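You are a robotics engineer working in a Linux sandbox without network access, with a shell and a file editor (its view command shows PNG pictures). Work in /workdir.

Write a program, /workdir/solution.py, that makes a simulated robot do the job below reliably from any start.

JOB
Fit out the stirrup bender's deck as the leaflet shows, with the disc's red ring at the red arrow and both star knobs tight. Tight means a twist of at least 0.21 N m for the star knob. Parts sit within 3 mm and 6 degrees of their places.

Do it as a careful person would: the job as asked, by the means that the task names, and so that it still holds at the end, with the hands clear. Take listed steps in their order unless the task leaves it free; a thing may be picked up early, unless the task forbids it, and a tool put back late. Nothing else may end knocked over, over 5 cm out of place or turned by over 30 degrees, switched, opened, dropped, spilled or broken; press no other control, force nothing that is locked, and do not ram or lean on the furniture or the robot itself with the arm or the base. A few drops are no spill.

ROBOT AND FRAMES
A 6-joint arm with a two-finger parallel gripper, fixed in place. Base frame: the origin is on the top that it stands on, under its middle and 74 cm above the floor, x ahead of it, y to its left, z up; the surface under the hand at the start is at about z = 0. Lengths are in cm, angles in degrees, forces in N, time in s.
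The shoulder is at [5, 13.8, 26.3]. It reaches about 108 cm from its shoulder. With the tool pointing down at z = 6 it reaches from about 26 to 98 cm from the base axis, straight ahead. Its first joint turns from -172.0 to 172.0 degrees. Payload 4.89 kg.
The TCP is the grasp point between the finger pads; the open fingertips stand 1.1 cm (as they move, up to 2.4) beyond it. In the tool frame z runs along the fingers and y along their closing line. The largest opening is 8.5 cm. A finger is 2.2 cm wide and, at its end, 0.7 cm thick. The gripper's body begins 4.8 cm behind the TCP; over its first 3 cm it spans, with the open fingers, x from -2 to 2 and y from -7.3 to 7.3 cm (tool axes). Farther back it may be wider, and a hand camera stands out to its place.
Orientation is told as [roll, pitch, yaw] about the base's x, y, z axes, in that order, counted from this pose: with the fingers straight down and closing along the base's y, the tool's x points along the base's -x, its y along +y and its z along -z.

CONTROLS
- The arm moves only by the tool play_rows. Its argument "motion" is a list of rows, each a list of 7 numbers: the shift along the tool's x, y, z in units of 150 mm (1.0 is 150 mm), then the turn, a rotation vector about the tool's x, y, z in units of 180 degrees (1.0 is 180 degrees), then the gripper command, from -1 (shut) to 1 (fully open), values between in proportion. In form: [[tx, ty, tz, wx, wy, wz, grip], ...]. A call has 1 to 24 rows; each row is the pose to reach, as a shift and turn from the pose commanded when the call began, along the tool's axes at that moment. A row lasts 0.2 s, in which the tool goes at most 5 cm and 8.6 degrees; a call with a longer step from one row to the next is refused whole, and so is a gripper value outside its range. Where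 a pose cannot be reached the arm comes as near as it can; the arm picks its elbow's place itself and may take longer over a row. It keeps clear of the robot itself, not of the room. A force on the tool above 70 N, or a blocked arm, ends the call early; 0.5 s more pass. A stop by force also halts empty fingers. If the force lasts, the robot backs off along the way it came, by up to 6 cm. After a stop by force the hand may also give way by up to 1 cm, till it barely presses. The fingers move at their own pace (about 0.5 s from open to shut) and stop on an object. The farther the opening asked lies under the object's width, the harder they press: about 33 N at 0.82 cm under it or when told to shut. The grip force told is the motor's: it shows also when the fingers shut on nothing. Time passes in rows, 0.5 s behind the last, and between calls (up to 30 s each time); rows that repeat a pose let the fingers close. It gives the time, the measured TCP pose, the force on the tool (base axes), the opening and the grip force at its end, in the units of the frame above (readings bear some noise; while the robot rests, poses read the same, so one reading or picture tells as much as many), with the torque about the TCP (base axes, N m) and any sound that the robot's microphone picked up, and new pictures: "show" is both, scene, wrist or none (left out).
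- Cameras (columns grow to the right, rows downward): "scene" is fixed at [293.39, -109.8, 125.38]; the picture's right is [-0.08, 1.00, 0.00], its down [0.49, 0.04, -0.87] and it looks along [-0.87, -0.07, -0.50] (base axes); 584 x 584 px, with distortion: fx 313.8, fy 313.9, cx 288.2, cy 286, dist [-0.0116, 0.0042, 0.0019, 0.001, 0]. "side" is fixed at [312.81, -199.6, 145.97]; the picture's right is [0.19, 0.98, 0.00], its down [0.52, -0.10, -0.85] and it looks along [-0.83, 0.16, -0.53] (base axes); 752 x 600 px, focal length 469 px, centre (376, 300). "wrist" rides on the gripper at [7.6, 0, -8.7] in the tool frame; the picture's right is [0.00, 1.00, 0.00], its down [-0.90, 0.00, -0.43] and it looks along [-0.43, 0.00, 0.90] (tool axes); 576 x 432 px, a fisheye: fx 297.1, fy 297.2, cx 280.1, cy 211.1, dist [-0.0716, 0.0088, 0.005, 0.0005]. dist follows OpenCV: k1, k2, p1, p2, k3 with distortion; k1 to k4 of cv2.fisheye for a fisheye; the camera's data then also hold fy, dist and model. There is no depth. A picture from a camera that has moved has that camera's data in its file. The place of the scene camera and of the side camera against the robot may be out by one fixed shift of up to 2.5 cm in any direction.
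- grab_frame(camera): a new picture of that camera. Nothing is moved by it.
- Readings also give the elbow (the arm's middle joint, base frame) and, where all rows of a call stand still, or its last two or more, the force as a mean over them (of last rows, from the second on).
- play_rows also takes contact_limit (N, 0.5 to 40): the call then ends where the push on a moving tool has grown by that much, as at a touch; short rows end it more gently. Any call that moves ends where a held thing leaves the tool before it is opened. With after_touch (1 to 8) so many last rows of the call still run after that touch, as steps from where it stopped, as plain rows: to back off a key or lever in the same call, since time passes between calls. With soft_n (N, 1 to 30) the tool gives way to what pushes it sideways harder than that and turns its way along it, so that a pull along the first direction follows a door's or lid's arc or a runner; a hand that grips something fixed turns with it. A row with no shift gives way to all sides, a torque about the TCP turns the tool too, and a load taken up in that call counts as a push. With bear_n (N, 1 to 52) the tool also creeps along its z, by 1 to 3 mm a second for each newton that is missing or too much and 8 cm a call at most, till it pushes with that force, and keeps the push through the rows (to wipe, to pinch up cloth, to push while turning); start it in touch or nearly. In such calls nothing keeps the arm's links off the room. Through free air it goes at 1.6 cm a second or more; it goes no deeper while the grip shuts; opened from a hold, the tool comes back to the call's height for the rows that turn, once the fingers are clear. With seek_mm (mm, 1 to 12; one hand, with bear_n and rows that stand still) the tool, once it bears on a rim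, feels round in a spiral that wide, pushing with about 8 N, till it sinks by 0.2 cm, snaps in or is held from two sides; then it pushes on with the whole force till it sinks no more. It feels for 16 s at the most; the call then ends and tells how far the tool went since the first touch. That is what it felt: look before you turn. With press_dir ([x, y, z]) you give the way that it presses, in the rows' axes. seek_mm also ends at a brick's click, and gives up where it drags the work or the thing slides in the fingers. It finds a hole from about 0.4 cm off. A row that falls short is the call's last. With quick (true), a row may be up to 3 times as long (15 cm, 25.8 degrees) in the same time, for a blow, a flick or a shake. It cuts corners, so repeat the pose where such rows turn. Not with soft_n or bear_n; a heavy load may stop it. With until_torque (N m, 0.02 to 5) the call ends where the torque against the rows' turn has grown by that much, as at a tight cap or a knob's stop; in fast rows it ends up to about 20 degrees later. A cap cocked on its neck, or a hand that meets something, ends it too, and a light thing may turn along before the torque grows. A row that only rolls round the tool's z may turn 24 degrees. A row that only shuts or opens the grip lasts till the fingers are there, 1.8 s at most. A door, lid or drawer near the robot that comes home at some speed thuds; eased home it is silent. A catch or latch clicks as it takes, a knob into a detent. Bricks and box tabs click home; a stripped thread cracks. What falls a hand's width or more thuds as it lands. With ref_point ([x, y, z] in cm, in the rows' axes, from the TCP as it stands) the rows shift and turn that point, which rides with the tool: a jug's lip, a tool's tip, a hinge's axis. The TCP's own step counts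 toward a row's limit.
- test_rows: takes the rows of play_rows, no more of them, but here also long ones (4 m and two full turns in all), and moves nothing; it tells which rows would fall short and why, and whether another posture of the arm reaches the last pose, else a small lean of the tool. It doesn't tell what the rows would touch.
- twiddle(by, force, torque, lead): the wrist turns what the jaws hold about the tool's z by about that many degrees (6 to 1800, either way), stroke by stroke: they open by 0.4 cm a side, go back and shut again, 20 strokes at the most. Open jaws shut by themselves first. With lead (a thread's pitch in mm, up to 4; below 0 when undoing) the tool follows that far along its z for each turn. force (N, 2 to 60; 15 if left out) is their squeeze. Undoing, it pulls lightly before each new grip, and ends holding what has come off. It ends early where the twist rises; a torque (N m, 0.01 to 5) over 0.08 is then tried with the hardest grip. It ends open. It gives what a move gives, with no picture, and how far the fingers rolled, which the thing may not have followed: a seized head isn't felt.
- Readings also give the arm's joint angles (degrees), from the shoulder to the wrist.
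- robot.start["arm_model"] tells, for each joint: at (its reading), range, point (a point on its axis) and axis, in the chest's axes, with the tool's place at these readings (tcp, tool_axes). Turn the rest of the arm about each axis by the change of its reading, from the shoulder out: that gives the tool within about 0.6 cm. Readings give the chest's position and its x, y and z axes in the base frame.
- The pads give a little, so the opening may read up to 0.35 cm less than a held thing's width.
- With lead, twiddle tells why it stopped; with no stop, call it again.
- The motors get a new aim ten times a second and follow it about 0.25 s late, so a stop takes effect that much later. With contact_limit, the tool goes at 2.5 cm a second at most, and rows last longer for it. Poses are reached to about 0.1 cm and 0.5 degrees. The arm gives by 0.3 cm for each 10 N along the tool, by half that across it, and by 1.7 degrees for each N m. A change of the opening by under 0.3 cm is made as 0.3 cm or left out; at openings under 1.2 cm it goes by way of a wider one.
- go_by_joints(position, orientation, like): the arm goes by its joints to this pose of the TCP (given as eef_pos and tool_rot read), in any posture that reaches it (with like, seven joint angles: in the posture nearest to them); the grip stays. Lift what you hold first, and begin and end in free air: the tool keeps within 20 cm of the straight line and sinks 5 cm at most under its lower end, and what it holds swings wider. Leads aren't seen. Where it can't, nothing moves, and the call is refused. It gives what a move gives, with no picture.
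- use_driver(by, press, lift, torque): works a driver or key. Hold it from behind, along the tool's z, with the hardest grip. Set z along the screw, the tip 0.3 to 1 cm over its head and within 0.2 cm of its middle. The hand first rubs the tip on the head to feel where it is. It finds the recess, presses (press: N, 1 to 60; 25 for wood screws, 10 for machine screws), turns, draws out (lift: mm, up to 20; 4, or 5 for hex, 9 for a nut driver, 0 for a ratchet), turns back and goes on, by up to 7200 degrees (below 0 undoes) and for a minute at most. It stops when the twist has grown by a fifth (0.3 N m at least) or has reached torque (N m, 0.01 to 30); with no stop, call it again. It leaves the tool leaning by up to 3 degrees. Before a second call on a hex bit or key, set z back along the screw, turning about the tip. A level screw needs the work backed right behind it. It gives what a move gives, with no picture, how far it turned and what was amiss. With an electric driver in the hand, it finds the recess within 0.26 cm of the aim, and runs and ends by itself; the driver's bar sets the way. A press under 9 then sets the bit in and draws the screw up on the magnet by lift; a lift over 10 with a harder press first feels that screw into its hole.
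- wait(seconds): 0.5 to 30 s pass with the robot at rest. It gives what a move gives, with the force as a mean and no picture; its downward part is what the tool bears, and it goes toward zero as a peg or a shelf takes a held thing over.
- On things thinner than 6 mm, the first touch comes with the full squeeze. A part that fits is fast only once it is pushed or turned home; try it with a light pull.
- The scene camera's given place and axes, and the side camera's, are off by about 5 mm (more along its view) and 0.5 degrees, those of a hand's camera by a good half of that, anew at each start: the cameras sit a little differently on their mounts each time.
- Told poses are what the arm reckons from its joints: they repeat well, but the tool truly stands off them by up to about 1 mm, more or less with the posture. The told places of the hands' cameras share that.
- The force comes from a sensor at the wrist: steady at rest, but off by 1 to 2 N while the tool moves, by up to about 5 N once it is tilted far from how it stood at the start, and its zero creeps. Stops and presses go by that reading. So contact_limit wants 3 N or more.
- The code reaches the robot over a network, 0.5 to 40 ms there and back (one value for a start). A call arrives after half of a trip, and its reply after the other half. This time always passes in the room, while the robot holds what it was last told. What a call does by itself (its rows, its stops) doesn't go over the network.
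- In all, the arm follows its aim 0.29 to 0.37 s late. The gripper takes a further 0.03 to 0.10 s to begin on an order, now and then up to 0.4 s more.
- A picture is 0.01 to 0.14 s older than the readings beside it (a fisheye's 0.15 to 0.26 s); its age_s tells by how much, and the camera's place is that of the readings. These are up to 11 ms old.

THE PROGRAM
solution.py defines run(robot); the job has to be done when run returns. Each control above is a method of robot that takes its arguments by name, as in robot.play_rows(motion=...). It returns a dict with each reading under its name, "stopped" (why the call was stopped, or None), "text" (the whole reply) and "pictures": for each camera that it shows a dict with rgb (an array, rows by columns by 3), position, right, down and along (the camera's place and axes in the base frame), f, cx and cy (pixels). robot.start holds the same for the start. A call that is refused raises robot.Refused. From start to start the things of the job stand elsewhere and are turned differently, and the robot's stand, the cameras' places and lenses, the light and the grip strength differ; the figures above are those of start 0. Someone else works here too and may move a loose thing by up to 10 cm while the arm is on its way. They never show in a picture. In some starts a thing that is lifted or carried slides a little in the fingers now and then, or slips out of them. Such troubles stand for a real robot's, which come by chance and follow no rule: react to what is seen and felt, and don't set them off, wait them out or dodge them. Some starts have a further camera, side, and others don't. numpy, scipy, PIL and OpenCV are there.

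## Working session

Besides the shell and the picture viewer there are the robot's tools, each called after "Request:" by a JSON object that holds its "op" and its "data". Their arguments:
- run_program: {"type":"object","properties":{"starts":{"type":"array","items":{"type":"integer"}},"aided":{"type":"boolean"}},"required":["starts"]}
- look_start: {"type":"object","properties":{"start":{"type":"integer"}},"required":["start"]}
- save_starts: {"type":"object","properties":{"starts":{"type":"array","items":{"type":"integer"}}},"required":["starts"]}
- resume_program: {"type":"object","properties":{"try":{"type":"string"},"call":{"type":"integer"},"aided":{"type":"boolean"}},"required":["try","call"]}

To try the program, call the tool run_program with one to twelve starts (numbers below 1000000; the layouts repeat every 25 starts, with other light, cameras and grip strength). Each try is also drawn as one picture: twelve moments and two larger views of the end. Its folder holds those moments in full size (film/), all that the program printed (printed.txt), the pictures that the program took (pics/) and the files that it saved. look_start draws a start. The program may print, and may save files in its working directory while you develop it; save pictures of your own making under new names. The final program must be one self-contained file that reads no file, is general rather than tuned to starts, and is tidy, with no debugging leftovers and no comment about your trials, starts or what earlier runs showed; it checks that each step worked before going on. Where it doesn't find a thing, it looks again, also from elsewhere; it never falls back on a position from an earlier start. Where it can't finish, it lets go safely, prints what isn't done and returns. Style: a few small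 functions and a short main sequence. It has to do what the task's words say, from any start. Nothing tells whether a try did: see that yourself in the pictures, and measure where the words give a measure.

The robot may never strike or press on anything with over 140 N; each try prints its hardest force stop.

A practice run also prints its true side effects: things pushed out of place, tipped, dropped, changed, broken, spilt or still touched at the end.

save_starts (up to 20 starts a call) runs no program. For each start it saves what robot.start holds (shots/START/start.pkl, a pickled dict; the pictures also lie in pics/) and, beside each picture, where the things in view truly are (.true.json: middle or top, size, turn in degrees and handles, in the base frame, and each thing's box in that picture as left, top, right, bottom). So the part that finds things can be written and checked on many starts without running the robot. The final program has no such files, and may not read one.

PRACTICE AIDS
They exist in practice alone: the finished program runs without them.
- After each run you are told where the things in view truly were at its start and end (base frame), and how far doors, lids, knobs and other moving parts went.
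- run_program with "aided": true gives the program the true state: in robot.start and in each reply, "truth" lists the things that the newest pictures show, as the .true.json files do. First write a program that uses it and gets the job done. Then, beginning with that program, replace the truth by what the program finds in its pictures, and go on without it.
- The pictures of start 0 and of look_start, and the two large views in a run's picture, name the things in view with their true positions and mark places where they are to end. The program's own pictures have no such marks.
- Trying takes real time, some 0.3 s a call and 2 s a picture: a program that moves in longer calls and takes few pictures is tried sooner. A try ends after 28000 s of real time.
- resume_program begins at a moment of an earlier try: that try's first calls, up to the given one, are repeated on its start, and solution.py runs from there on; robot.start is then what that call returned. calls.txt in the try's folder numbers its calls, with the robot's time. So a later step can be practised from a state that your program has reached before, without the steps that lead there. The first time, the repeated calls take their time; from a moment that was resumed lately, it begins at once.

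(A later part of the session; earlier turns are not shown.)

```bash
cd /workdir && cat dev/d_see.py dev/e_find.py dev/f_arm.py
```

```text
# ---------------------------------------------------------------- measuring in pictures

COLOURS = {"bench": lambda light, red, blue: (abs(light) < 0.5) & (abs(red) < 0.1) & (abs(blue) < 0.06),
           "brass": lambda light, red, blue: (red > 0.15) & (red < 0.7) & (blue < np.clip(1.5 * light, 0, 0.4) - 0.45),
           "wood": lambda light, red, blue: (abs(red - 0.45) < 0.15) & (abs(blue + 0.35) < 0.15),
           "steel": lambda light, red, blue: (light > -1) & (abs(red - 0.22) < 0.15) & (abs(blue + 0.06) < 0.14),
           "paper": lambda light, red, blue: (light > -0.2) & (abs(red - 0.28) < 0.1) & (abs(blue) < 0.1),
           "black": lambda light, red, blue: (light < 1.7 * red - 0.65) & (red < 0.4) & (abs(blue) < 0.12),
           "red": lambda light, red, blue: (red > 0.7) & (blue > -0.5),
           "blue": lambda light, red, blue: (red < 0.3) & (blue > 0.2)}


class View:
    """A wrist picture with the camera's pose and a mask of what the hand and the screens leave visible."""

    def __init__(self, reply, mount, screens=()):
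        self.reply, self.lens = reply, reply["pictures"]["wrist"]
        self.image = cv2.GaussianBlur(np.ascontiguousarray(self.lens["rgb"], np.uint8), (0, 0), 0.6)
        told = shift(*self.lens["position"])
        told[:3, :3] = np.transpose([self.lens[axis] for axis in ("right", "down", "along")])
        self.pose = told @ mount
        self.open = np.zeros(self.image.shape[:2], np.uint8)
        cv2.circle(self.open, (int(self.lens["cx"]), int(self.lens["cy"])), int(0.99 * self.lens["f"]), 1, -1)
        for block in hand_blocks(reply["finger_gap"]):
            hull = cv2.convexHull(np.int32(self.pixels(apply(inv(CAMERA @ mount), block))))
            cv2.fillConvexPoly(self.open, hull, 0)
        self.open = cv2.erode(self.open * (1 - self.shade(screens)), np.ones((5, 5)), borderValue=0)

    def pixels(self, points):
        """Where points given in the camera's frame appear."""
        lens = self.lens
        off_axis = np.hypot(points[..., 0], points[..., 1]) + 1e-9
        angle = np.arctan2(off_axis, points[..., 2])
        bent = angle * np.polyval([*lens["dist"][::-1], 1], np.minimum(angle, 1.4) ** 2)
        return points[..., :2] * (bent / off_axis)[..., None] * (lens["f"], lens["fy"]) + (lens["cx"], lens["cy"])

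    def project(self, points):
        return self.pixels(apply(inv(self.pose), points))

    @cached_property
    def colours(self):
        """A bit for each of the COLOURS, told by the logarithms of lightness, redness and blueness against the bench."""
        red, green, blue = np.moveaxis(np.log(self.image + np.float32(8)), 2, 0)
        bench = (self.open > 0) & (green > 4.3) & (red < green - 0.12) & (abs(blue - green) < 0.12)
        tints = [tint - np.median(tint[bench] if bench.any() else tint) for tint in (green, red - green, blue - green)]
        return np.packbits([test(*tints) for test in COLOURS.values()], axis=0, bitorder="little")[0]

    def mask(self, colour):
        return (self.colours >> list(COLOURS).index(colour)) & 1

    def shade(self, solids):
        """A mask of where the solids appear."""
        shade = np.zeros_like(self.open)
        for solid in solids:
            rings = np.linspace(*np.split(apply(inv(self.pose), solid.edges()), 2), 2 + int(solid.half[2] / 3))
            for points in map(np.vstack, zip(rings, rings[1:])):
                if (points[:, 2] > 0).sum() > 2:
                    cv2.fillConvexPoly(shade, cv2.convexHull(np.int32(self.pixels(points[points[:, 2] > 0]))), 1)
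        return shade


def sample(image, pixels):
    grid = np.float32(pixels).reshape(len(pixels), -1, 2)
    return np.float32(cv2.remap(image, grid, None, cv2.INTER_LINEAR)).reshape(pixels.shape[:-1] + image.shape[2:])


def outline(kind, eye):
    """Points on the edges that face an eye, and the edges' directions, in the thing's frame."""
    def directions(loop):
        return np.roll(loop, -1, 0) - np.roll(loop, 1, 0)

    edges = [(mark, directions(mark)) for mark in kind.marks if eye[2] - mark[0, 2] > 0.3 * norm(eye)]
    for solid in kind.solids:
        rim, up = apply(solid.pose, solid.rim()), solid.pose[:3, 2] * solid.half[2]
        along = directions(rim)
        facing = (np.cross(along, up) * (eye - rim)).sum(1)
        for end in (up, -up):
            seen = (facing > 0) | ((eye - rim - end) @ end > 0)
            edges.append((rim[seen] + end, along[seen]))
        for k in np.flatnonzero(facing * np.roll(facing, 1) < 0):
            foot = rim[k - int(abs(facing[k - 1]) < abs(facing[k]))]
            count = min(20, int(8 * norm(np.cross(up, eye - foot)) / norm(eye - foot)))
            edges.append((np.linspace(foot - 0.9 * up, foot + 0.9 * up, count), np.tile(up, (count, 1))))
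    points, along = (np.vstack(column) for column in zip(*edges))
    return points, along / norm(along, axis=1, keepdims=True)


def in_sight(view, points, solids):
    """Which points are hidden neither by the hand nor by the solids."""
    rays = view.pose[:3, 3] - points
    rays /= norm(rays, axis=1, keepdims=True)
    steps = points[:, None] + rays[:, None] * np.geomspace(0.15, 12, 24)[:, None]
    near = [solid for solid in solids if solid.distance(steps[:, ::4]).min() < 3]
    free = clearance(steps, near).min(1) > -0.04 if near else True
    return free & (sample(view.open, view.project(points)) > 0.99)


class Trace:
    """A thing's visible edges in one view."""

    def __init__(self, view, thing, others):
        points, along = outline(thing.kind, apply(inv(thing.pose), view.pose[:3, 3]))
        cores = [Solid(s.pose, s.half - (s.lobes, s.lobes, 0), s.round) for s in thing.solids]
        seen = in_sight(view, apply(thing.pose, points), cores + list(others))
        self.view, self.points, self.along = view, points[seen], along[seen]

    def pixels(self, to_camera):
        return self.view.pixels(apply(to_camera, self.points))

    def across(self, to_camera, reach):
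        """The edges' normals in the picture, offsets along them, and the contrast at each offset."""
        pixels = self.pixels(to_camera)
        along = self.view.pixels(apply(to_camera, self.points + 0.01 * self.along)) - pixels
        along /= norm(along, axis=1, keepdims=True) + 1e-12
        normals, offsets = along[:, ::-1] * (1, -1), np.arange(-reach, reach + 0.1, 0.25)
        spots = pixels[:, None] + normals[:, None] * offsets[:, None]
        over, lengthwise = (norm(sample(self.view.image, spots + way[:, None])
                                 - sample(self.view.image, spots - way[:, None]), axis=2) for way in (normals, along))
        return normals, offsets, np.maximum(over - 0.7 * lengthwise, 0)


def slopes(trace, to_camera, values, normals):
    """How fast each edge point moves along its normal with each of the values."""
    here = trace.pixels(to_camera(values, trace.view))
    return np.transpose([((trace.pixels(to_camera(values + step, trace.view)) - here) * normals).sum(1) / 1e-3
                         for step in 1e-3 * np.eye(len(values))])


def snap(traces, to_camera, spread, reaches=(3, 2, 1.5, 1.5)):
    """The values (each about 0 +- spread) that lay the traces on the pictures' edges, and the share that fits."""
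    values, share = np.zeros(len(spread)), 0.0
    for reach in reaches:
        rows, misses, weights = [], [], []
        for trace in traces:
            normals, offsets, contrast = trace.across(to_camera(values, trace.view), reach)
            best = contrast.max(1)
            crest = np.maximum(contrast - 0.85 * best[:, None], 1e-9)
            inside = np.maximum(contrast[:, 0], contrast[:, -1]) < best
            rows.append(slopes(trace, to_camera, values, normals))
            misses.append(crest @ offsets / crest.sum(1))
            weights.append(inside * best ** 2 / (best ** 2 + 12 ** 2))
        rows, misses, weights = np.vstack(rows), np.concatenate(misses), np.concatenate(weights)
        step, prior = np.zeros(len(spread)), 1 / np.square(spread)
        for _ in range(5):
            trust = weights / (1 + ((misses - rows @ step) / (0.35 * reach)) ** 2)
            step = np.linalg.solve(rows.T * trust @ rows + np.diag(prior), rows.T * trust @ misses - prior * values)
        values, share = values + step, np.mean(weights * (np.abs(misses - rows @ step) < 1))
    return values, share


def sweep(traces, to_camera, ranges, count=13):
    """The values on a grid within the ranges at which the traces meet the most contrast."""
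    grid = np.array(list(product(*(np.linspace(-r, r, count) if r else [0] for r in ranges))))
    total, zero = np.zeros(len(grid)), np.zeros(len(ranges))
    for trace in traces:
        normals, offsets, contrast = trace.across(to_camera(zero, trace.view), 25)
        spots = np.searchsorted(offsets[:-1], slopes(trace, to_camera, zero, normals) @ grid.T)
        total += np.take_along_axis(contrast / (contrast + 20), spots, 1).sum(0)
    return grid[total.argmax()]


def traces_of(thing, views, others=()):
    return [trace for trace in (Trace(view, thing, others) for view in views) if len(trace.points) >= 12]


ON_LEVEL = (1, 1, 0.01, 0.02, 0.02, 5)
ANYHOW = (1, 1, 0.5, 8, 8, 8)
IN_HAND = (0.07, 0.05, 0.3, 0.2, 2.5, 0.2)
UNMOVED = (0.07, 0.07, 0.05, 0.3, 0.3, 0.2)


def measure(thing, views, others=(), within=0.6, spread=ON_LEVEL, frame=None):
    """The thing as the views show it near its assumed pose, and the share of its edges that they show.

    The spread tells how far it may be shifted along, and turned about, the axes of the frame.
    """
    def stepped(step):
        return frame @ nudge(step) @ inv(frame) @ thing.pose

    def to_camera(step, view):
        return inv(view.pose) @ stepped(step)

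    frame = shift(*thing.middle) if frame is None else frame
    upright_round = not thing.kind.repeat and lean(thing.pose) < 5
    swing = 0 if upright_round else min(30, 75 * within / max(thing.kind.solids[0].half))
    share = 0.0
    for coarse in (True, False) if within else (False,):
        traces = traces_of(thing, views, others)
        if not traces:
            return thing, 0.0
        if coarse:
            step = sweep(traces, to_camera, (within, within, 0, 0, 0, swing))
        else:
            step, share = snap(traces, to_camera, spread)
        thing = Thing(thing.kind, stepped(step))
    return thing, share


def best_of(fits):
    return max(fits, key=lambda fit: fit[1])


def plan_grid(frame, half_x, half_y, z, cell):
    """Points on a level grid round a frame's origin; rows run along its y."""
    x, y = np.meshgrid(np.arange(-half_x, half_x, cell), np.arange(-half_y, half_y, cell))
    return apply(frame, np.dstack([x, y, z + 0 * x]))


def spot_deck(view):
    """The deck as one view shows it: a yellow rectangle of its size with its holes and arrow."""
    grid = plan_grid(shift(*view.pose[:2, 3]), 60, 60, DECK_TOP, 0.25)
    red, green, blue = np.moveaxis(sample(view.image, view.project(grid)), 2, 0)
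    yellow = np.uint8((red > 110) & (green > 0.55 * red) & (red > 0.9 * green) & (blue < 0.72 * green))
    found = []
    for contour in cv2.findContours(cv2.morphologyEx(yellow, cv2.MORPH_OPEN, np.ones((15, 15))),
                                    cv2.RETR_LIST, cv2.CHAIN_APPROX_SIMPLE)[0]:
        (column, row), sides, angle = cv2.minAreaRect(contour)
        if 280 < cv2.contourArea(contour) / 16 < 460 and max(sides) / 4 < 25:
            for quarter in range(4):
                guess = shift(*grid[int(row), int(column), :2]) @ turn(z=angle + 90 * quarter)
                found.append(measure(measure(Thing(DECK, guess), [view], within=1.8)[0], [view]))
    arrowed = [(deck, share) for deck, share in found if share > 0.4
               and np.divide(*sample(view.image, view.project(apply(deck.pose, [(0, -6.1, DECK_TOP)])))[0, 1::-1]) < 0.55]
    return best_of(arrowed)[0] if arrowed else None


def calibrate(deck, views):
    """The deck's exact pose and how the camera sits on its mount, from views all round the deck."""
    def to_camera(values, view):
        return inv(view.pose @ nudge(values[6:])) @ moved(deck.pose, values[:6])

    deck = Thing(DECK, shift(*deck.pose[:2, 3]) @ turn(z=heading(deck.pose)))
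    spread = (1, 1, 0.02, 0.03, 0.03, 3, 0.3, 0.3, 0.3, 0.4, 0.4, 0.4)
    values, share = snap(traces_of(deck, views, Thing(FITTINGS, deck.pose).solids), to_camera, spread,
                         (14, 10, 7, 5, 3, 2, 1.5, 1.5))
    return Thing(DECK, moved(deck.pose, values[:6])), nudge(values[6:]), share


# ---------------------------------------------------------------- searching

MESH = 0.25
LEVELS = (0, 0.5, 1.5, DECK_TOP, 4.5)  # of the bench and of the tops of the things on it
LEAST_MERIT = 0.2


class Signs:
    """Where the views show a colour that none of the known solids accounts for."""

    def __init__(self, views, colour, others=()):
        self.views, self.layers = views, []
        similar = [solid for solid in others if solid.colour == colour or {solid.colour, colour} == {"steel", "black"}]
        for view in views:
            mask, explained = view.mask(colour), cv2.dilate(view.shade(similar), np.ones((5, 5)))
            percent = view.open * np.where(mask, 100 - 100 * explained, 100 - 70 * view.shade(others))
            self.layers.append(np.dstack([mask * percent, percent]))

    def on(self, grid):
        """For each point of a grid, the share of the views that show the colour there; steep views count most."""
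        coarse, yes, votes = cv2.resize(grid, None, fx=0.25, fy=0.25, interpolation=cv2.INTER_AREA), 0 * grid[..., 0], 50
        for view, layers in zip(self.views, self.layers):
            way = coarse - view.pose[:3, 3]
            pixels, steepness = (cv2.resize(np.float32(values), grid.shape[1::-1])
                                 for values in (view.project(coarse), (abs(way[..., 2]) / norm(way, axis=2)) ** 3))
            shown, weight = cv2.split(sample(layers, pixels))
            yes, votes = yes + shown * steepness, votes + weight * steepness
        return np.float32(yes / votes)


def nearest(views, point, count=4):
    """The views that show a point from closest by."""
    seeing = [view for view in views if sample(view.open, view.project(point[None]))[0] > 0.99]
    return sorted(seeing, key=lambda view: norm((view.pose[:3, 3] - point) * (1, 1, 0.6)))[:count]


class Area:
    """A stretch of the bench and the views that show it."""

    def __init__(self, views, frame, half_x, half_y):
        self.views, self.frame, self.grid = views, frame, plan_grid(frame, half_x, half_y, 0, MESH)
        self.bare = np.uint8(Signs(views, "bench").on(self.grid) > 0.5)
        self.bench = np.zeros_like(self.bare)
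        cv2.fillConvexPoly(self.bench, cv2.convexHull(cv2.findNonZero(cv2.erode(self.bare, np.ones((13, 13))))), 1)

    def bare_spots(self):
        """Points with bare bench all round them."""
        wide = cv2.erode(cv2.medianBlur(self.bare, 9), np.ones((41, 41)), borderValue=0)
        return list(self.grid[::8, ::8][wide[::8, ::8] > 0])

    def likely_places(self, kind, signs, tilt, level, others, count):
        """Where a thing's cross-section, in any of its turns, best matches the map of its colour."""
        turns = range(0, 180, 6) if tilt or kind.repeat == 180 else [0]
        shapes = [Thing(kind, self.frame @ turn(z=angle) @ turn(y=tilt)).resting(level) for angle in turns]
        height = min(shapes[0].middle[2], level + 2.4)
        grid = self.grid + (0, 0, height)
        room = clearance(self.grid + (0, 0, level + 0.35), others)
        free, borne = np.minimum(clearance(grid, others), room) > 0.15, (level == 0) | (room < 1.5)
        rises = (-1.1, 0, 1.1, 2.1) if kind is PIN and not tilt else (0,)
        section = np.mean([signs.on(grid + (0, 0, rise)) for rise in rises], 0) * free
        reach = np.ceil(norm((shapes[0].points - shapes[0].middle)[:, :2], axis=1).max() + 1)
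        best, which = np.zeros_like(section), np.zeros(section.shape, int)
        for k, shape in enumerate(shapes):
            patch = plan_grid(shift(*shape.middle[:2]) @ turn(z=heading(self.frame)), reach, reach, height, MESH)
            gap = clearance(patch, shape.solids)
            inside, outside = gap < 0, (gap > 0.3) & (gap < 0.9)
            match = cv2.filter2D(section, -1, np.float32(inside / inside.sum() - outside / outside.sum()))
            which[match > best], best = k, np.maximum(best, match * self.bench * free * borne)
        for _ in range(count):
            peak = np.unravel_index(best.argmax(), best.shape)
            if best[peak] > 0.15:
                shape = shapes[which[peak]]
                guess = Thing(kind, shift(*(grid[peak] - shape.middle)[:2]) @ shape.pose)
                yield guess, best[peak]
                best[clearance(grid, guess.solids) < 0.6] = 0

    def find(self, kind, others, fallen=False):
        """The thing of a kind that the views show best, or None. A fallen one may lie anyhow and on anything."""
        tilts, levels = (kind.tilts, {kind.level, *LEVELS}) if fallen else (kind.tilts[:1], [kind.level])
        signs, found = Signs(self.views, kind.colour, others), []
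        for tilt, level in product(tilts, levels):
            for guess, match in self.likely_places(kind, signs, tilt, level, others, 7 if kind is PIN and not level else 3):
                views = nearest(self.views, guess.middle)
                for way in ways_round(guess, views):
                    rough, _ = best_of(measure(way, views, others, within) for within in (0.3, 1.0))
                    found.append((*measure(rough, views, others, 0.3), match))
        found.sort(key=merit, reverse=True)
        for thing, share, match in found[:3] if fallen else []:
            leaning, better = measure_leaning(thing, nearest(self.views, thing.middle, 5), others)
            if better > share + 0.1:
                found.append((leaning, better - 0.1, match))
        found = [(thing, share, match) for thing, share, match in found
                 if share > 0.33 and clearance(thing.middle, others) > 0 and thing.points[:, 2].min() > -0.3]
        return max(found, key=merit)[0] if found and max(map(merit, found)) > LEAST_MERIT else None


def merit(finding):
    _, share, match = finding
    return share * np.sqrt(match)


def ways_round(thing, views):
    """The turns of a thing that its cross-section does not tell apart."""
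    if thing.kind is DISC:
        face = plan_grid(np.eye(4), 4.5, 4.5, 1.15, MESH)
        red = Signs(views, "red").on(apply(thing.pose, face)) * (norm(face, axis=2) < 4.5)
        x, y, _ = np.tensordot(red, face)
        return [Thing(DISC, thing.pose @ turn(z=np.degrees(np.arctan2(y, x)) + 90))]
    lopsided = thing.kind in (KNOB, PEG, PIN) and lean(thing.pose) > 5
    return [thing.turned(turn(z=angle)) for angle in (0, 180)[:1 + lopsided]]


def measure_leaning(thing, views, others):
    """The best fit of a thing that may lean on something."""
    size = norm(thing.points - thing.middle, axis=1).max()
    starts = [thing] + [thing.turned(turn(z=way) @ turn(x=min(tilt, 3 * tilt / size)) @ turn(z=-way))
                        for way, tilt in zip(range(0, 360, 30), (17, 34) * 6)]
    fits = [measure(start, views, others, 0.6, ANYHOW) for start in starts]
    return measure(best_of(fits)[0], views, others, 0, ANYHOW)


# ---------------------------------------------------------------- moving

class Trouble(Exception):
    """A step did not go as planned."""


def joints_of(reply):
    return np.delete(reply["joint angles"], 2)


class Arm:
    """Moves the tool through poses and keeps the latest readings."""

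    def __init__(self, robot):
        self.robot, self.reply, self.opening = robot, robot.start, WIDE
        self.aim = self.pose  # the pose last commanded, from which rows count

    @property
    def pose(self):
        roll, pitch, yaw = self.reply["tool_rot"]
        return shift(*self.reply["eef_pos"]) @ turn(z=yaw) @ turn(y=pitch) @ turn(x=roll) @ DOWN

    @property
    def joints(self):
        return joints_of(self.reply)

    @property
    def gap(self):
        return self.reply["finger_gap"]

    def rows(self, path):
        changes = inv(self.aim) @ np.array(path)
        return [np.r_[c[:3, 3] / 15, rotvec(c) / 180, 2 * self.opening / WIDE - 1].tolist() for c in changes]

    def can_follow(self, path):
        """Asks the robot whether it reaches all poses of a path."""
        path = [path[k] for k in np.unique(np.linspace(0, len(path) - 1, 24).astype(int))]
        rows = np.array(self.rows(path))
        for before, row in zip(rows, rows[1:]):
            if norm(row[3:6] - before[3:6]) > 1:
                row[3:6] *= 1 - 2 / norm(row[3:6])
        return "fall short" not in self.robot.test_rows(motion=rows.tolist())["text"]

    def play(self, path, **options):
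        """Goes along the poses; tells whether it got to their end."""
        for first in range(0, len(path), 20):
            stretch = path[first:first + 20]
            travelled = norm(stretch[-1][:3, 3] - self.aim[:3, 3])
            self.reply = self.robot.play_rows(motion=self.rows(stretch), **options)
            if self.reply["stopped"] or "out of reach" in self.reply["text"] or "bear_n" in options:
                self.aim = self.pose
                return False
            error = inv(stretch[-1]) @ self.pose
            self.aim = stretch[-1] @ nudge(0.25 * (travelled > 4) * np.r_[error[:3, 3], rotvec(error)])
        return True

    def follow(self, path, **options):
        if not self.play(path, **options):
            raise Trouble(self.reply["stopped"] or "a pose was out of reach")

    def go(self, goal, step=2.0, **options):
        self.follow(line(self.aim, goal, step), **options)

    def open_to(self, opening):
        if self.opening != opening:
            self.opening = opening
            self.play([self.aim] * 2)

    def twiddle(self, **options):
        self.reply = self.robot.twiddle(**options)
        self.aim, self.opening = self.pose, self.gap

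    def snapshot(self):
        self.play([self.aim], show="wrist")
        return self.reply


def joint_path(start, end):
    """Joint angles from start to end, eased in and out, in steps that one row can take."""
    count = 2
    while True:
        ease = (1 - np.cos(np.linspace(0, np.pi, count + 1))) / 4 + np.linspace(0, 0.5, count + 1)
        path = [links_at(start + (end - start) * share)[2] for share in ease]
        excess = max(max(norm(b[:3, 3] - a[:3, 3]) / 4, norm(rotvec(inv(a) @ b)) / 8) for a, b in zip(path, path[1:]))
        if excess <= 1:
            return path[1:]
        count = int(count * excess) + 1
```

```bash
cd /workdir && cat dev/h_cell.py dev/k_grasp.py
```

```text
# ---------------------------------------------------------------- the work cell

HEADROOM = 5.6  # over every loose part


class Cell:
    """The arm together with what is known of the bench."""

    def __init__(self, robot):
        self.arm, self.mount = Arm(robot), np.eye(4)
        self.deck = None
        self.last_known = None  # the part that was handled last, as it was then
        self.held, self.width = None, 0.0  # the held part, in the tool frame, and its width between the fingers
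        self.fixed, self.loose, self.screens, self.spots = [], [], STAND[:3], []

    def solids(self, but=None):
        return STAND + [solid for thing in self.fixed + self.loose if thing is not but for solid in thing.solids]

    def missing(self):
        kinds = [thing.kind for thing in self.fixed + self.loose]
        return [kind for kind, count in STOCK.items() for _ in range(count - kinds.count(kind))]

    def holding(self):
        return self.held is not None and abs(self.arm.gap - self.width) < 0.45

    def load(self):
        """Points on the hand and on what it holds, in the tool frame."""
        return np.vstack(hand_blocks(self.arm.gap) + ([self.held.points] if self.held else []))

    def route(self, goal, detours=60):
        """A path through free air to a tool pose, or None."""
        points, solids = self.load(), self.solids() + [box(400, 400, -50, HEADROOM - 1)]
        start, end = self.arm.joints, joints_for(goal)
        if room_at(goal, points, solids) < 0:
            return None
        need = min(1.5, *(room_at(tool, points, solids) - 0.3 for tool in (self.arm.pose, goal)))
        chance = np.random.default_rng(0)
        for attempt in range(detours + 1):
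            via = (start + end) / 2 + chance.normal((0, -4, -4, -8, 0, 0), 3 + attempt / 3)
            path = joint_path(start, via) + joint_path(via, end) if attempt else joint_path(start, end)
            if all(room_at(pose, points, solids) >= need for pose in path) and self.arm.can_follow(path):
                return path[:-1] + [goal]
        return None

    def travel(self, goal):
        path = self.route(goal)
        if path is None:
            raise Trouble("there is no free way")
        self.arm.follow(path)

    def view_of(self, reply):
        return View(reply, self.mount, self.screens + arm_solids(joints_of(reply)))

    def look(self):
        return self.view_of(self.arm.snapshot())

    def look_down_on(self, point, distance):
        """A view of a point from as nearly straight above as the arm can get; None if it cannot get near."""
        points, solids, start = self.load(), self.solids(), self.arm.joints
        for slant, way in [(0, 0)] + list(product((15, 30, 45), range(0, 360, 45))):
            over = shift(*point) @ turn(z=bearing(point) + way) @ turn(y=slant) @ shift(z=distance * (1 + slant / 200))
            tools = [over @ turn(z=yaw) @ DOWN @ shift(*-CAMERA[:3, 3]) for yaw in range(0, 360, 20)]
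            tools = [tool for tool in tools if room_at(tool, points, solids) > 1.5]
            for tool in sorted(tools, key=lambda tool: abs(joints_for(tool)[5] - start[5] / 2))[:3]:
                path = self.route(tool, 15)
                if path:
                    self.arm.follow(path)
                    return self.look()
        return None

    def look_over(self, points, distance):
        self.arm.open_to(WIDE)
        return [view for view in (self.look_down_on(point, distance) for point in points) if view]

    def look_round(self, point):
        return self.look_over(apply(shift(*point[:2]), [(0, 0, 0), (9, 0, 0), (0, 9, 0), (-9, 0, 0), (0, -9, 0)]), 26)

    def round_deck(self, places):
        return [apply(self.deck.pose, (x, y, 0)) for x, y in places]


def find_deck(cell):
    """Rises over everything on the bench and looks round until the deck is seen."""
    arm = cell.arm
    deck = spot_deck(cell.look())
    arm.go(shift(z=max(0.0, 34 - arm.pose[2, 3])) @ arm.pose)
    for height, way in product((34, 50), (10, -35, -70, 45, -105, 80)):
        if deck:
            break
        path = cell.route(shift(SHOULDER[0]) @ turn(z=way) @ shift(43, 0, height) @ DOWN, 0)
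        if path:
            arm.follow(path)
            deck = spot_deck(cell.look())
    if not deck:
        raise Trouble("the deck is not in sight")
    return deck


def measure_deck(cell, deck):
    """Looks at the deck from all sides, which fixes its pose and the camera's mount."""
    cell.fixed = [Thing(kind, deck.pose) for kind in (DECK, FITTINGS, BOUNDS)]
    stations = [(0, 0, 34, 0), (0, 5, 30, 90), (0, 0, 13, 170), (-7, 0, 14, 90), (7, 0, 14, 90),
                (7, 0, 11, 0), (0, 0, 13, -80), (0, 0, 13, -140)]
    views = []
    for x, y, z, yaw in stations:
        path = cell.route(deck.pose @ shift(x, y, z) @ turn(z=yaw) @ DOWN, 0)
        if path:
            cell.arm.follow(path)
            views.append(cell.look())
    if len(views) < 4:
        raise Trouble("the deck is out of reach")
    cell.deck, cell.mount, share = calibrate(deck, views)
    if share < 0.6:
        raise Trouble("the deck could not be measured")
    cell.fixed = [Thing(thing.kind, cell.deck.pose) for thing in cell.fixed]
    return views


def spot_leaflet(area, others):
    """The leaflet, told by its white lower margin and the outline of its sheet, or None."""
    fits = [measure(Thing(LEAFLET, margin.pose @ turn(z=way) @ shift(along, -1)), area.views[-6:], within=1.5)
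            for margin, _ in area.likely_places(LEAFLET_MARGIN, Signs(area.views, "paper", others), 0, 0, others, 2)
            for way, along in product((0, 180), range(-8, 9, 2))]
    if not fits:
        return None
    leaflet, share = measure(best_of(fits)[0], area.views)
    return leaflet if share > 0.35 else None


def find_leaflet(cell, views):
    """Finds the leaflet, the one tall thing to keep clear of, from above its height."""
    for places in ([(-14, 16), (14, 16)], [(30, 20), (0, 22), (-30, 20), (0, -15)]):
        views = [cell.view_of(view.reply) for view in views] + cell.look_over(cell.round_deck(places), 41)
        leaflet = spot_leaflet(Area(views, cell.deck.pose, 50, 42), cell.solids())
        if leaflet:
            cell.fixed += [leaflet, Thing(LEAFLET_PROP, leaflet.pose)]
            cell.screens += leaflet.solids
            return [cell.view_of(view.reply) for view in views]
    raise Trouble("the leaflet is not in sight")


ROUNDS = ([(20, 14), (38, 12), (38, -12), (20, -15), (0, -17), (-20, -12), (-40, -6), (-42, 16), (-22, 14), (0, 15)],
          [(14, 0), (30, 24), (46, 0), (30, -20), (10, -22), (-12, -22), (-30, 2), (-52, 4), (-34, 26), (-14, 6)])


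def take_stock(cell, area, fallen):
    for kind in cell.missing():
        thing = area.find(kind, cell.solids(), fallen and bool(kind.width))
        if thing:
            cell.loose.append(thing)


def survey(cell, views=(), fallen=False):
    """Looks over the whole bench for the things that are not accounted for, and notes its bare spots."""
    for places in ROUNDS:
        views = [*views, *cell.look_over(cell.round_deck(places), 32)]
        area = Area(views, cell.deck.pose @ shift(y=5), 62, 40)
        take_stock(cell, area, fallen)
        cell.spots = area.bare_spots()
        if not cell.missing():
            return


def search_near(cell, part):
    """Looks round the place where a part was for what has moved or dropped there, then over the whole bench."""
    views = cell.look_round(part.middle)
    for thing in [thing for thing in cell.loose if norm((thing.middle - part.middle)[:2]) < 14]:
        seen, share = measure(thing, nearest(views, thing.middle), cell.solids(but=thing))
        thing.pose = seen.pose
        if share < 0.33:
            cell.loose.remove(thing)
    if views:
        take_stock(cell, Area(views, shift(*part.middle[:2]), 24, 24), fallen=True)
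    if part.kind in cell.missing() and clearance(part.points, cell.solids()).min() < 0.5:
        leaning, share = measure_leaning(part, views, cell.solids())
        if share > 0.45:
            cell.loose.append(leaning)
    if part.kind in cell.missing():
        survey(cell, views, fallen=True)
# ---------------------------------------------------------------- choosing a grasp

SLACK = 1.1  # the fingers open this much wider than a part
LIFT = 8.0


@dataclass
class Grasp:
    pick: np.ndarray  # the tool's pose
    held: Thing  # the part in the tool frame, once the fingers are shut
    width: float
    cost: float


def alike(thing):
    """All poses in which a part fills the same space."""
    kind, flips = thing.kind, [np.eye(4)]
    if kind in (WASHER, BAR, FEED_ROLLER, SLEEVE, PIN_ROLLER):
        flips.append(kind.solids[0].pose @ turn(x=180) @ inv(kind.solids[0].pose))
    every = kind.repeat if kind.repeat > 90 else 15
    return [thing.pose @ flip @ turn(z=angle) for flip in flips for angle in range(0, 360, every)]


def holds_of(kind):
    """The ways to hold a part: the fingertips' pose in its frame, the width between them and a cost."""
    tilts = [turn(y=tilt) @ DOWN for tilt in (*range(-170, 181, 10), -135, -45, 45, 135)]
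    spins, offsets = ((90, 270), (0, -1.5, 1.5)) if kind is BAR else (range(0, 360, 15), (0,))
    for spin, tilt, along in product(spins, tilts, offsets):
        yield shift(0, along, kind.grip) @ turn(z=spin) @ tilt, kind.width, 20 * abs(along)
    if len(kind.tilts) > 1:
        length = Thing(kind, np.eye(4)).points[:, 2].max()
        for end, tilt, aside in product((90, -90), tilts, (0, -0.7, 0.7)):
            yield shift(z=length / 2) @ turn(x=end) @ tilt @ shift(aside), length, 40 + 10 * abs(aside)


def grasps_of(thing):
    """The grasps that get a fair bite of a part and keep the fingers over the bench or the level it lies on."""
    kind, foot = thing.kind, thing.points[:, 2].min()
    levels = (foot, 0) if foot > 0.5 else (foot,)
    core = apply(thing.pose, np.outer(kind.grip + kind.depth * np.linspace(-0.8, 0.8, 9), (0, 0, 1)))
    for (hold, width, cost), depth, level in product(holds_of(kind), (1, 0.6, 0.3, -0.2), levels):
        tips = thing.pose @ hold @ shift(z=depth * kind.depth)
        if tips[2, 2] < -0.6:
            rise = max(0.0, level + 0.06 - tips[2, 3] + abs(tips[2, :2]) @ (1.1, width / 2 + 1.25))
            x, _, z = apply(inv(shift(z=rise) @ tips), core).T
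            if np.minimum(1.1 - abs(x), -z).max() > 0.22:
                pick = shift(z=rise) @ tips @ shift(z=-tip_reach(width))
                yield Grasp(pick, Thing(kind, inv(pick) @ thing.pose), width, cost + 50 * (1 - depth) + 10 * rise)


def way_out(tool, rise=LIFT):
    """From a grasp: a short way straight up, then back along the fingers."""
    lifted = shift(z=1.5) @ tool
    return [lifted, lifted @ shift(z=-(rise - 1.5) / max(0.5, -tool[2, 2]))]


def strain(path, width, solids):
    """How much a way is disliked: for leaning, for tight room and for a twisted wrist."""
    hand, room = np.vstack(hand_blocks(width + SLACK) + hand_blocks(width)[:2]), 1.0
    for tool in path:
        room = min(room, room_at(tool, hand, solids))
        if room < 0.02 or apply(tool, hand)[:, 2].min() < 0:
            return np.inf
    return lean(path[0]) + 25 * (1 - room) ** 4 + abs(joints_for(path[0])[5]) / 30


def plan_move(thing, goals, solids, most_lean):
    """The best grasp that takes a thing to one of the goal poses, and that goal; None if there is none."""
    best, lowest, known, goals = None, np.inf, {}, np.array(goals)
    for grasp in sorted(grasps_of(thing), key=lambda grasp: grasp.cost + lean(grasp.pick)):
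        places = goals @ inv(grasp.held.pose)
        places = places[places[:, 2, 2] < -np.cos(np.radians(most_lean))]
        if not len(places) or grasp.cost + lean(grasp.pick) + min(map(lean, places)) >= lowest:
            continue
        lifted, out = way_out(grasp.pick)
        cost = grasp.cost + strain([grasp.pick, lifted, *line(lifted, out, 3)], grasp.width, solids)
        for place in places:
            if cost + lean(place) < lowest:
                key = (place.round(2) + 0).tobytes()
                if key not in known:
                    known[key] = strain([shift(z=rise) @ place for rise in (0.2, 2, LIFT)], grasp.width, solids)
                if cost + known[key] < lowest:
                    best, lowest = (grasp, place @ grasp.held.pose), cost + known[key]
    return best


def handy_spots(spots, near, solids, count=3):
    """A few bare spots, well apart, that are roomy and easy to reach."""
    spots = np.reshape(spots, (-1, 3))
    dislike = (abs(norm((spots - SHOULDER)[:, :2], axis=1) - 52) + np.maximum(abs(bearing(spots)), 60)
               + 0.3 * norm(spots - near, axis=1) - 3 * np.minimum(clearance(spots, solids), 12)
               - 3 * np.minimum(clearance(spots + (0, 0, 25), solids), 22))
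    for _ in range(count):
        if np.isfinite(dislike).any():
            spot = spots[dislike.argmin()]
            dislike[norm(spots - spot, axis=1) < 10] = np.inf
            yield spot


def laid_out(kind, spot, tilt):
    """A part on a spot in various turns."""
    ways = range(0, 360, 45 if tilt or kind.repeat > 90 else 360)
    return [Thing(kind, shift(*spot) @ turn(z=bearing(spot) + way) @ turn(y=tilt)).resting() for way in ways]


def plan_aside(thing, spots, solids):
    """A move to a handy spot that leaves a part the right way up or, failing that, one move from it; or None."""
    def move_to(start, ends):
        return plan_move(start, [pose for end in ends for pose in alike(end)], solids, 52) if ends else None

    kind, spots = thing.kind, list(handy_spots(spots, thing.middle, solids))
    sideways = [tilt for tilt in kind.tilts[1:] if 80 < tilt < 100]
    for tilt, spot in product([kind.tilts[0], *sideways], spots):
        upright = laid_out(kind, spot, kind.tilts[0])
        ends = [end for end in laid_out(kind, spot, tilt)[2::4] if move_to(end, upright)] if tilt in sideways else upright
        move = move_to(thing, ends)
        if move:
            return move
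    return None


def rake_tips(thing, frame, on_top):
    """Fingertip poses behind a thing, or on its top, for drawing it along a frame's x axis."""
    x, _, z = apply(inv(frame), thing.points).T
    top = shift(max(0.0, x.max() - 1.15), 0, thing.solids[0].edges()[:, 2].max() - min(0.5, 0.9 * np.ptp(z)))
    for slant in range(20, 61, 5):
        behind = shift((x - (z - z.min()) * np.tan(np.radians(slant))).min() - 0.4, 0, z.min() + 0.15)
        yield frame @ (top if on_top else behind) @ turn(y=slant) @ shift(-1.1)
    if on_top:
        yield frame @ top @ shift(0.6)


def plan_rake(thing, gap, solids):
    """The tool's pose and the shift with which the fingertips draw a thing into the open; or None."""
    ways = bearing(thing.middle) + np.array([0, -45, 45, -90, 90, -135, 135, 180])
    if thing.kind is BAR:
        ways = sorted(heading(thing.pose @ turn(z=90)) + np.array([-90, 90]), key=lambda way: abs(np.sin(np.radians(way - ways[0]) / 2)))
    for length, on_top, way in product((12, 8, 4), (False, True), ways):
        frame = shift(*thing.middle[:2]) @ turn(z=way)
        pull = shift(*(length * frame[:3, 0]))
        if all(clearance(apply(step, thing.points + (0, 0, 0.3)), solids).min() > 0.2 for step in line(np.eye(4), pull, 1)):
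            for tips, flip in product(rake_tips(thing, frame, on_top), (0, 180)):
                start = tips @ turn(z=flip) @ DOWN @ shift(z=-tip_reach(gap))
                path = [start, way_out(start)[0], *line(*way_out(start), 1), *line(start, pull @ start, 1), *way_out(pull @ start)]
                if np.isfinite(strain(path, gap - SLACK, solids)):
                    return start, pull
    return None
```

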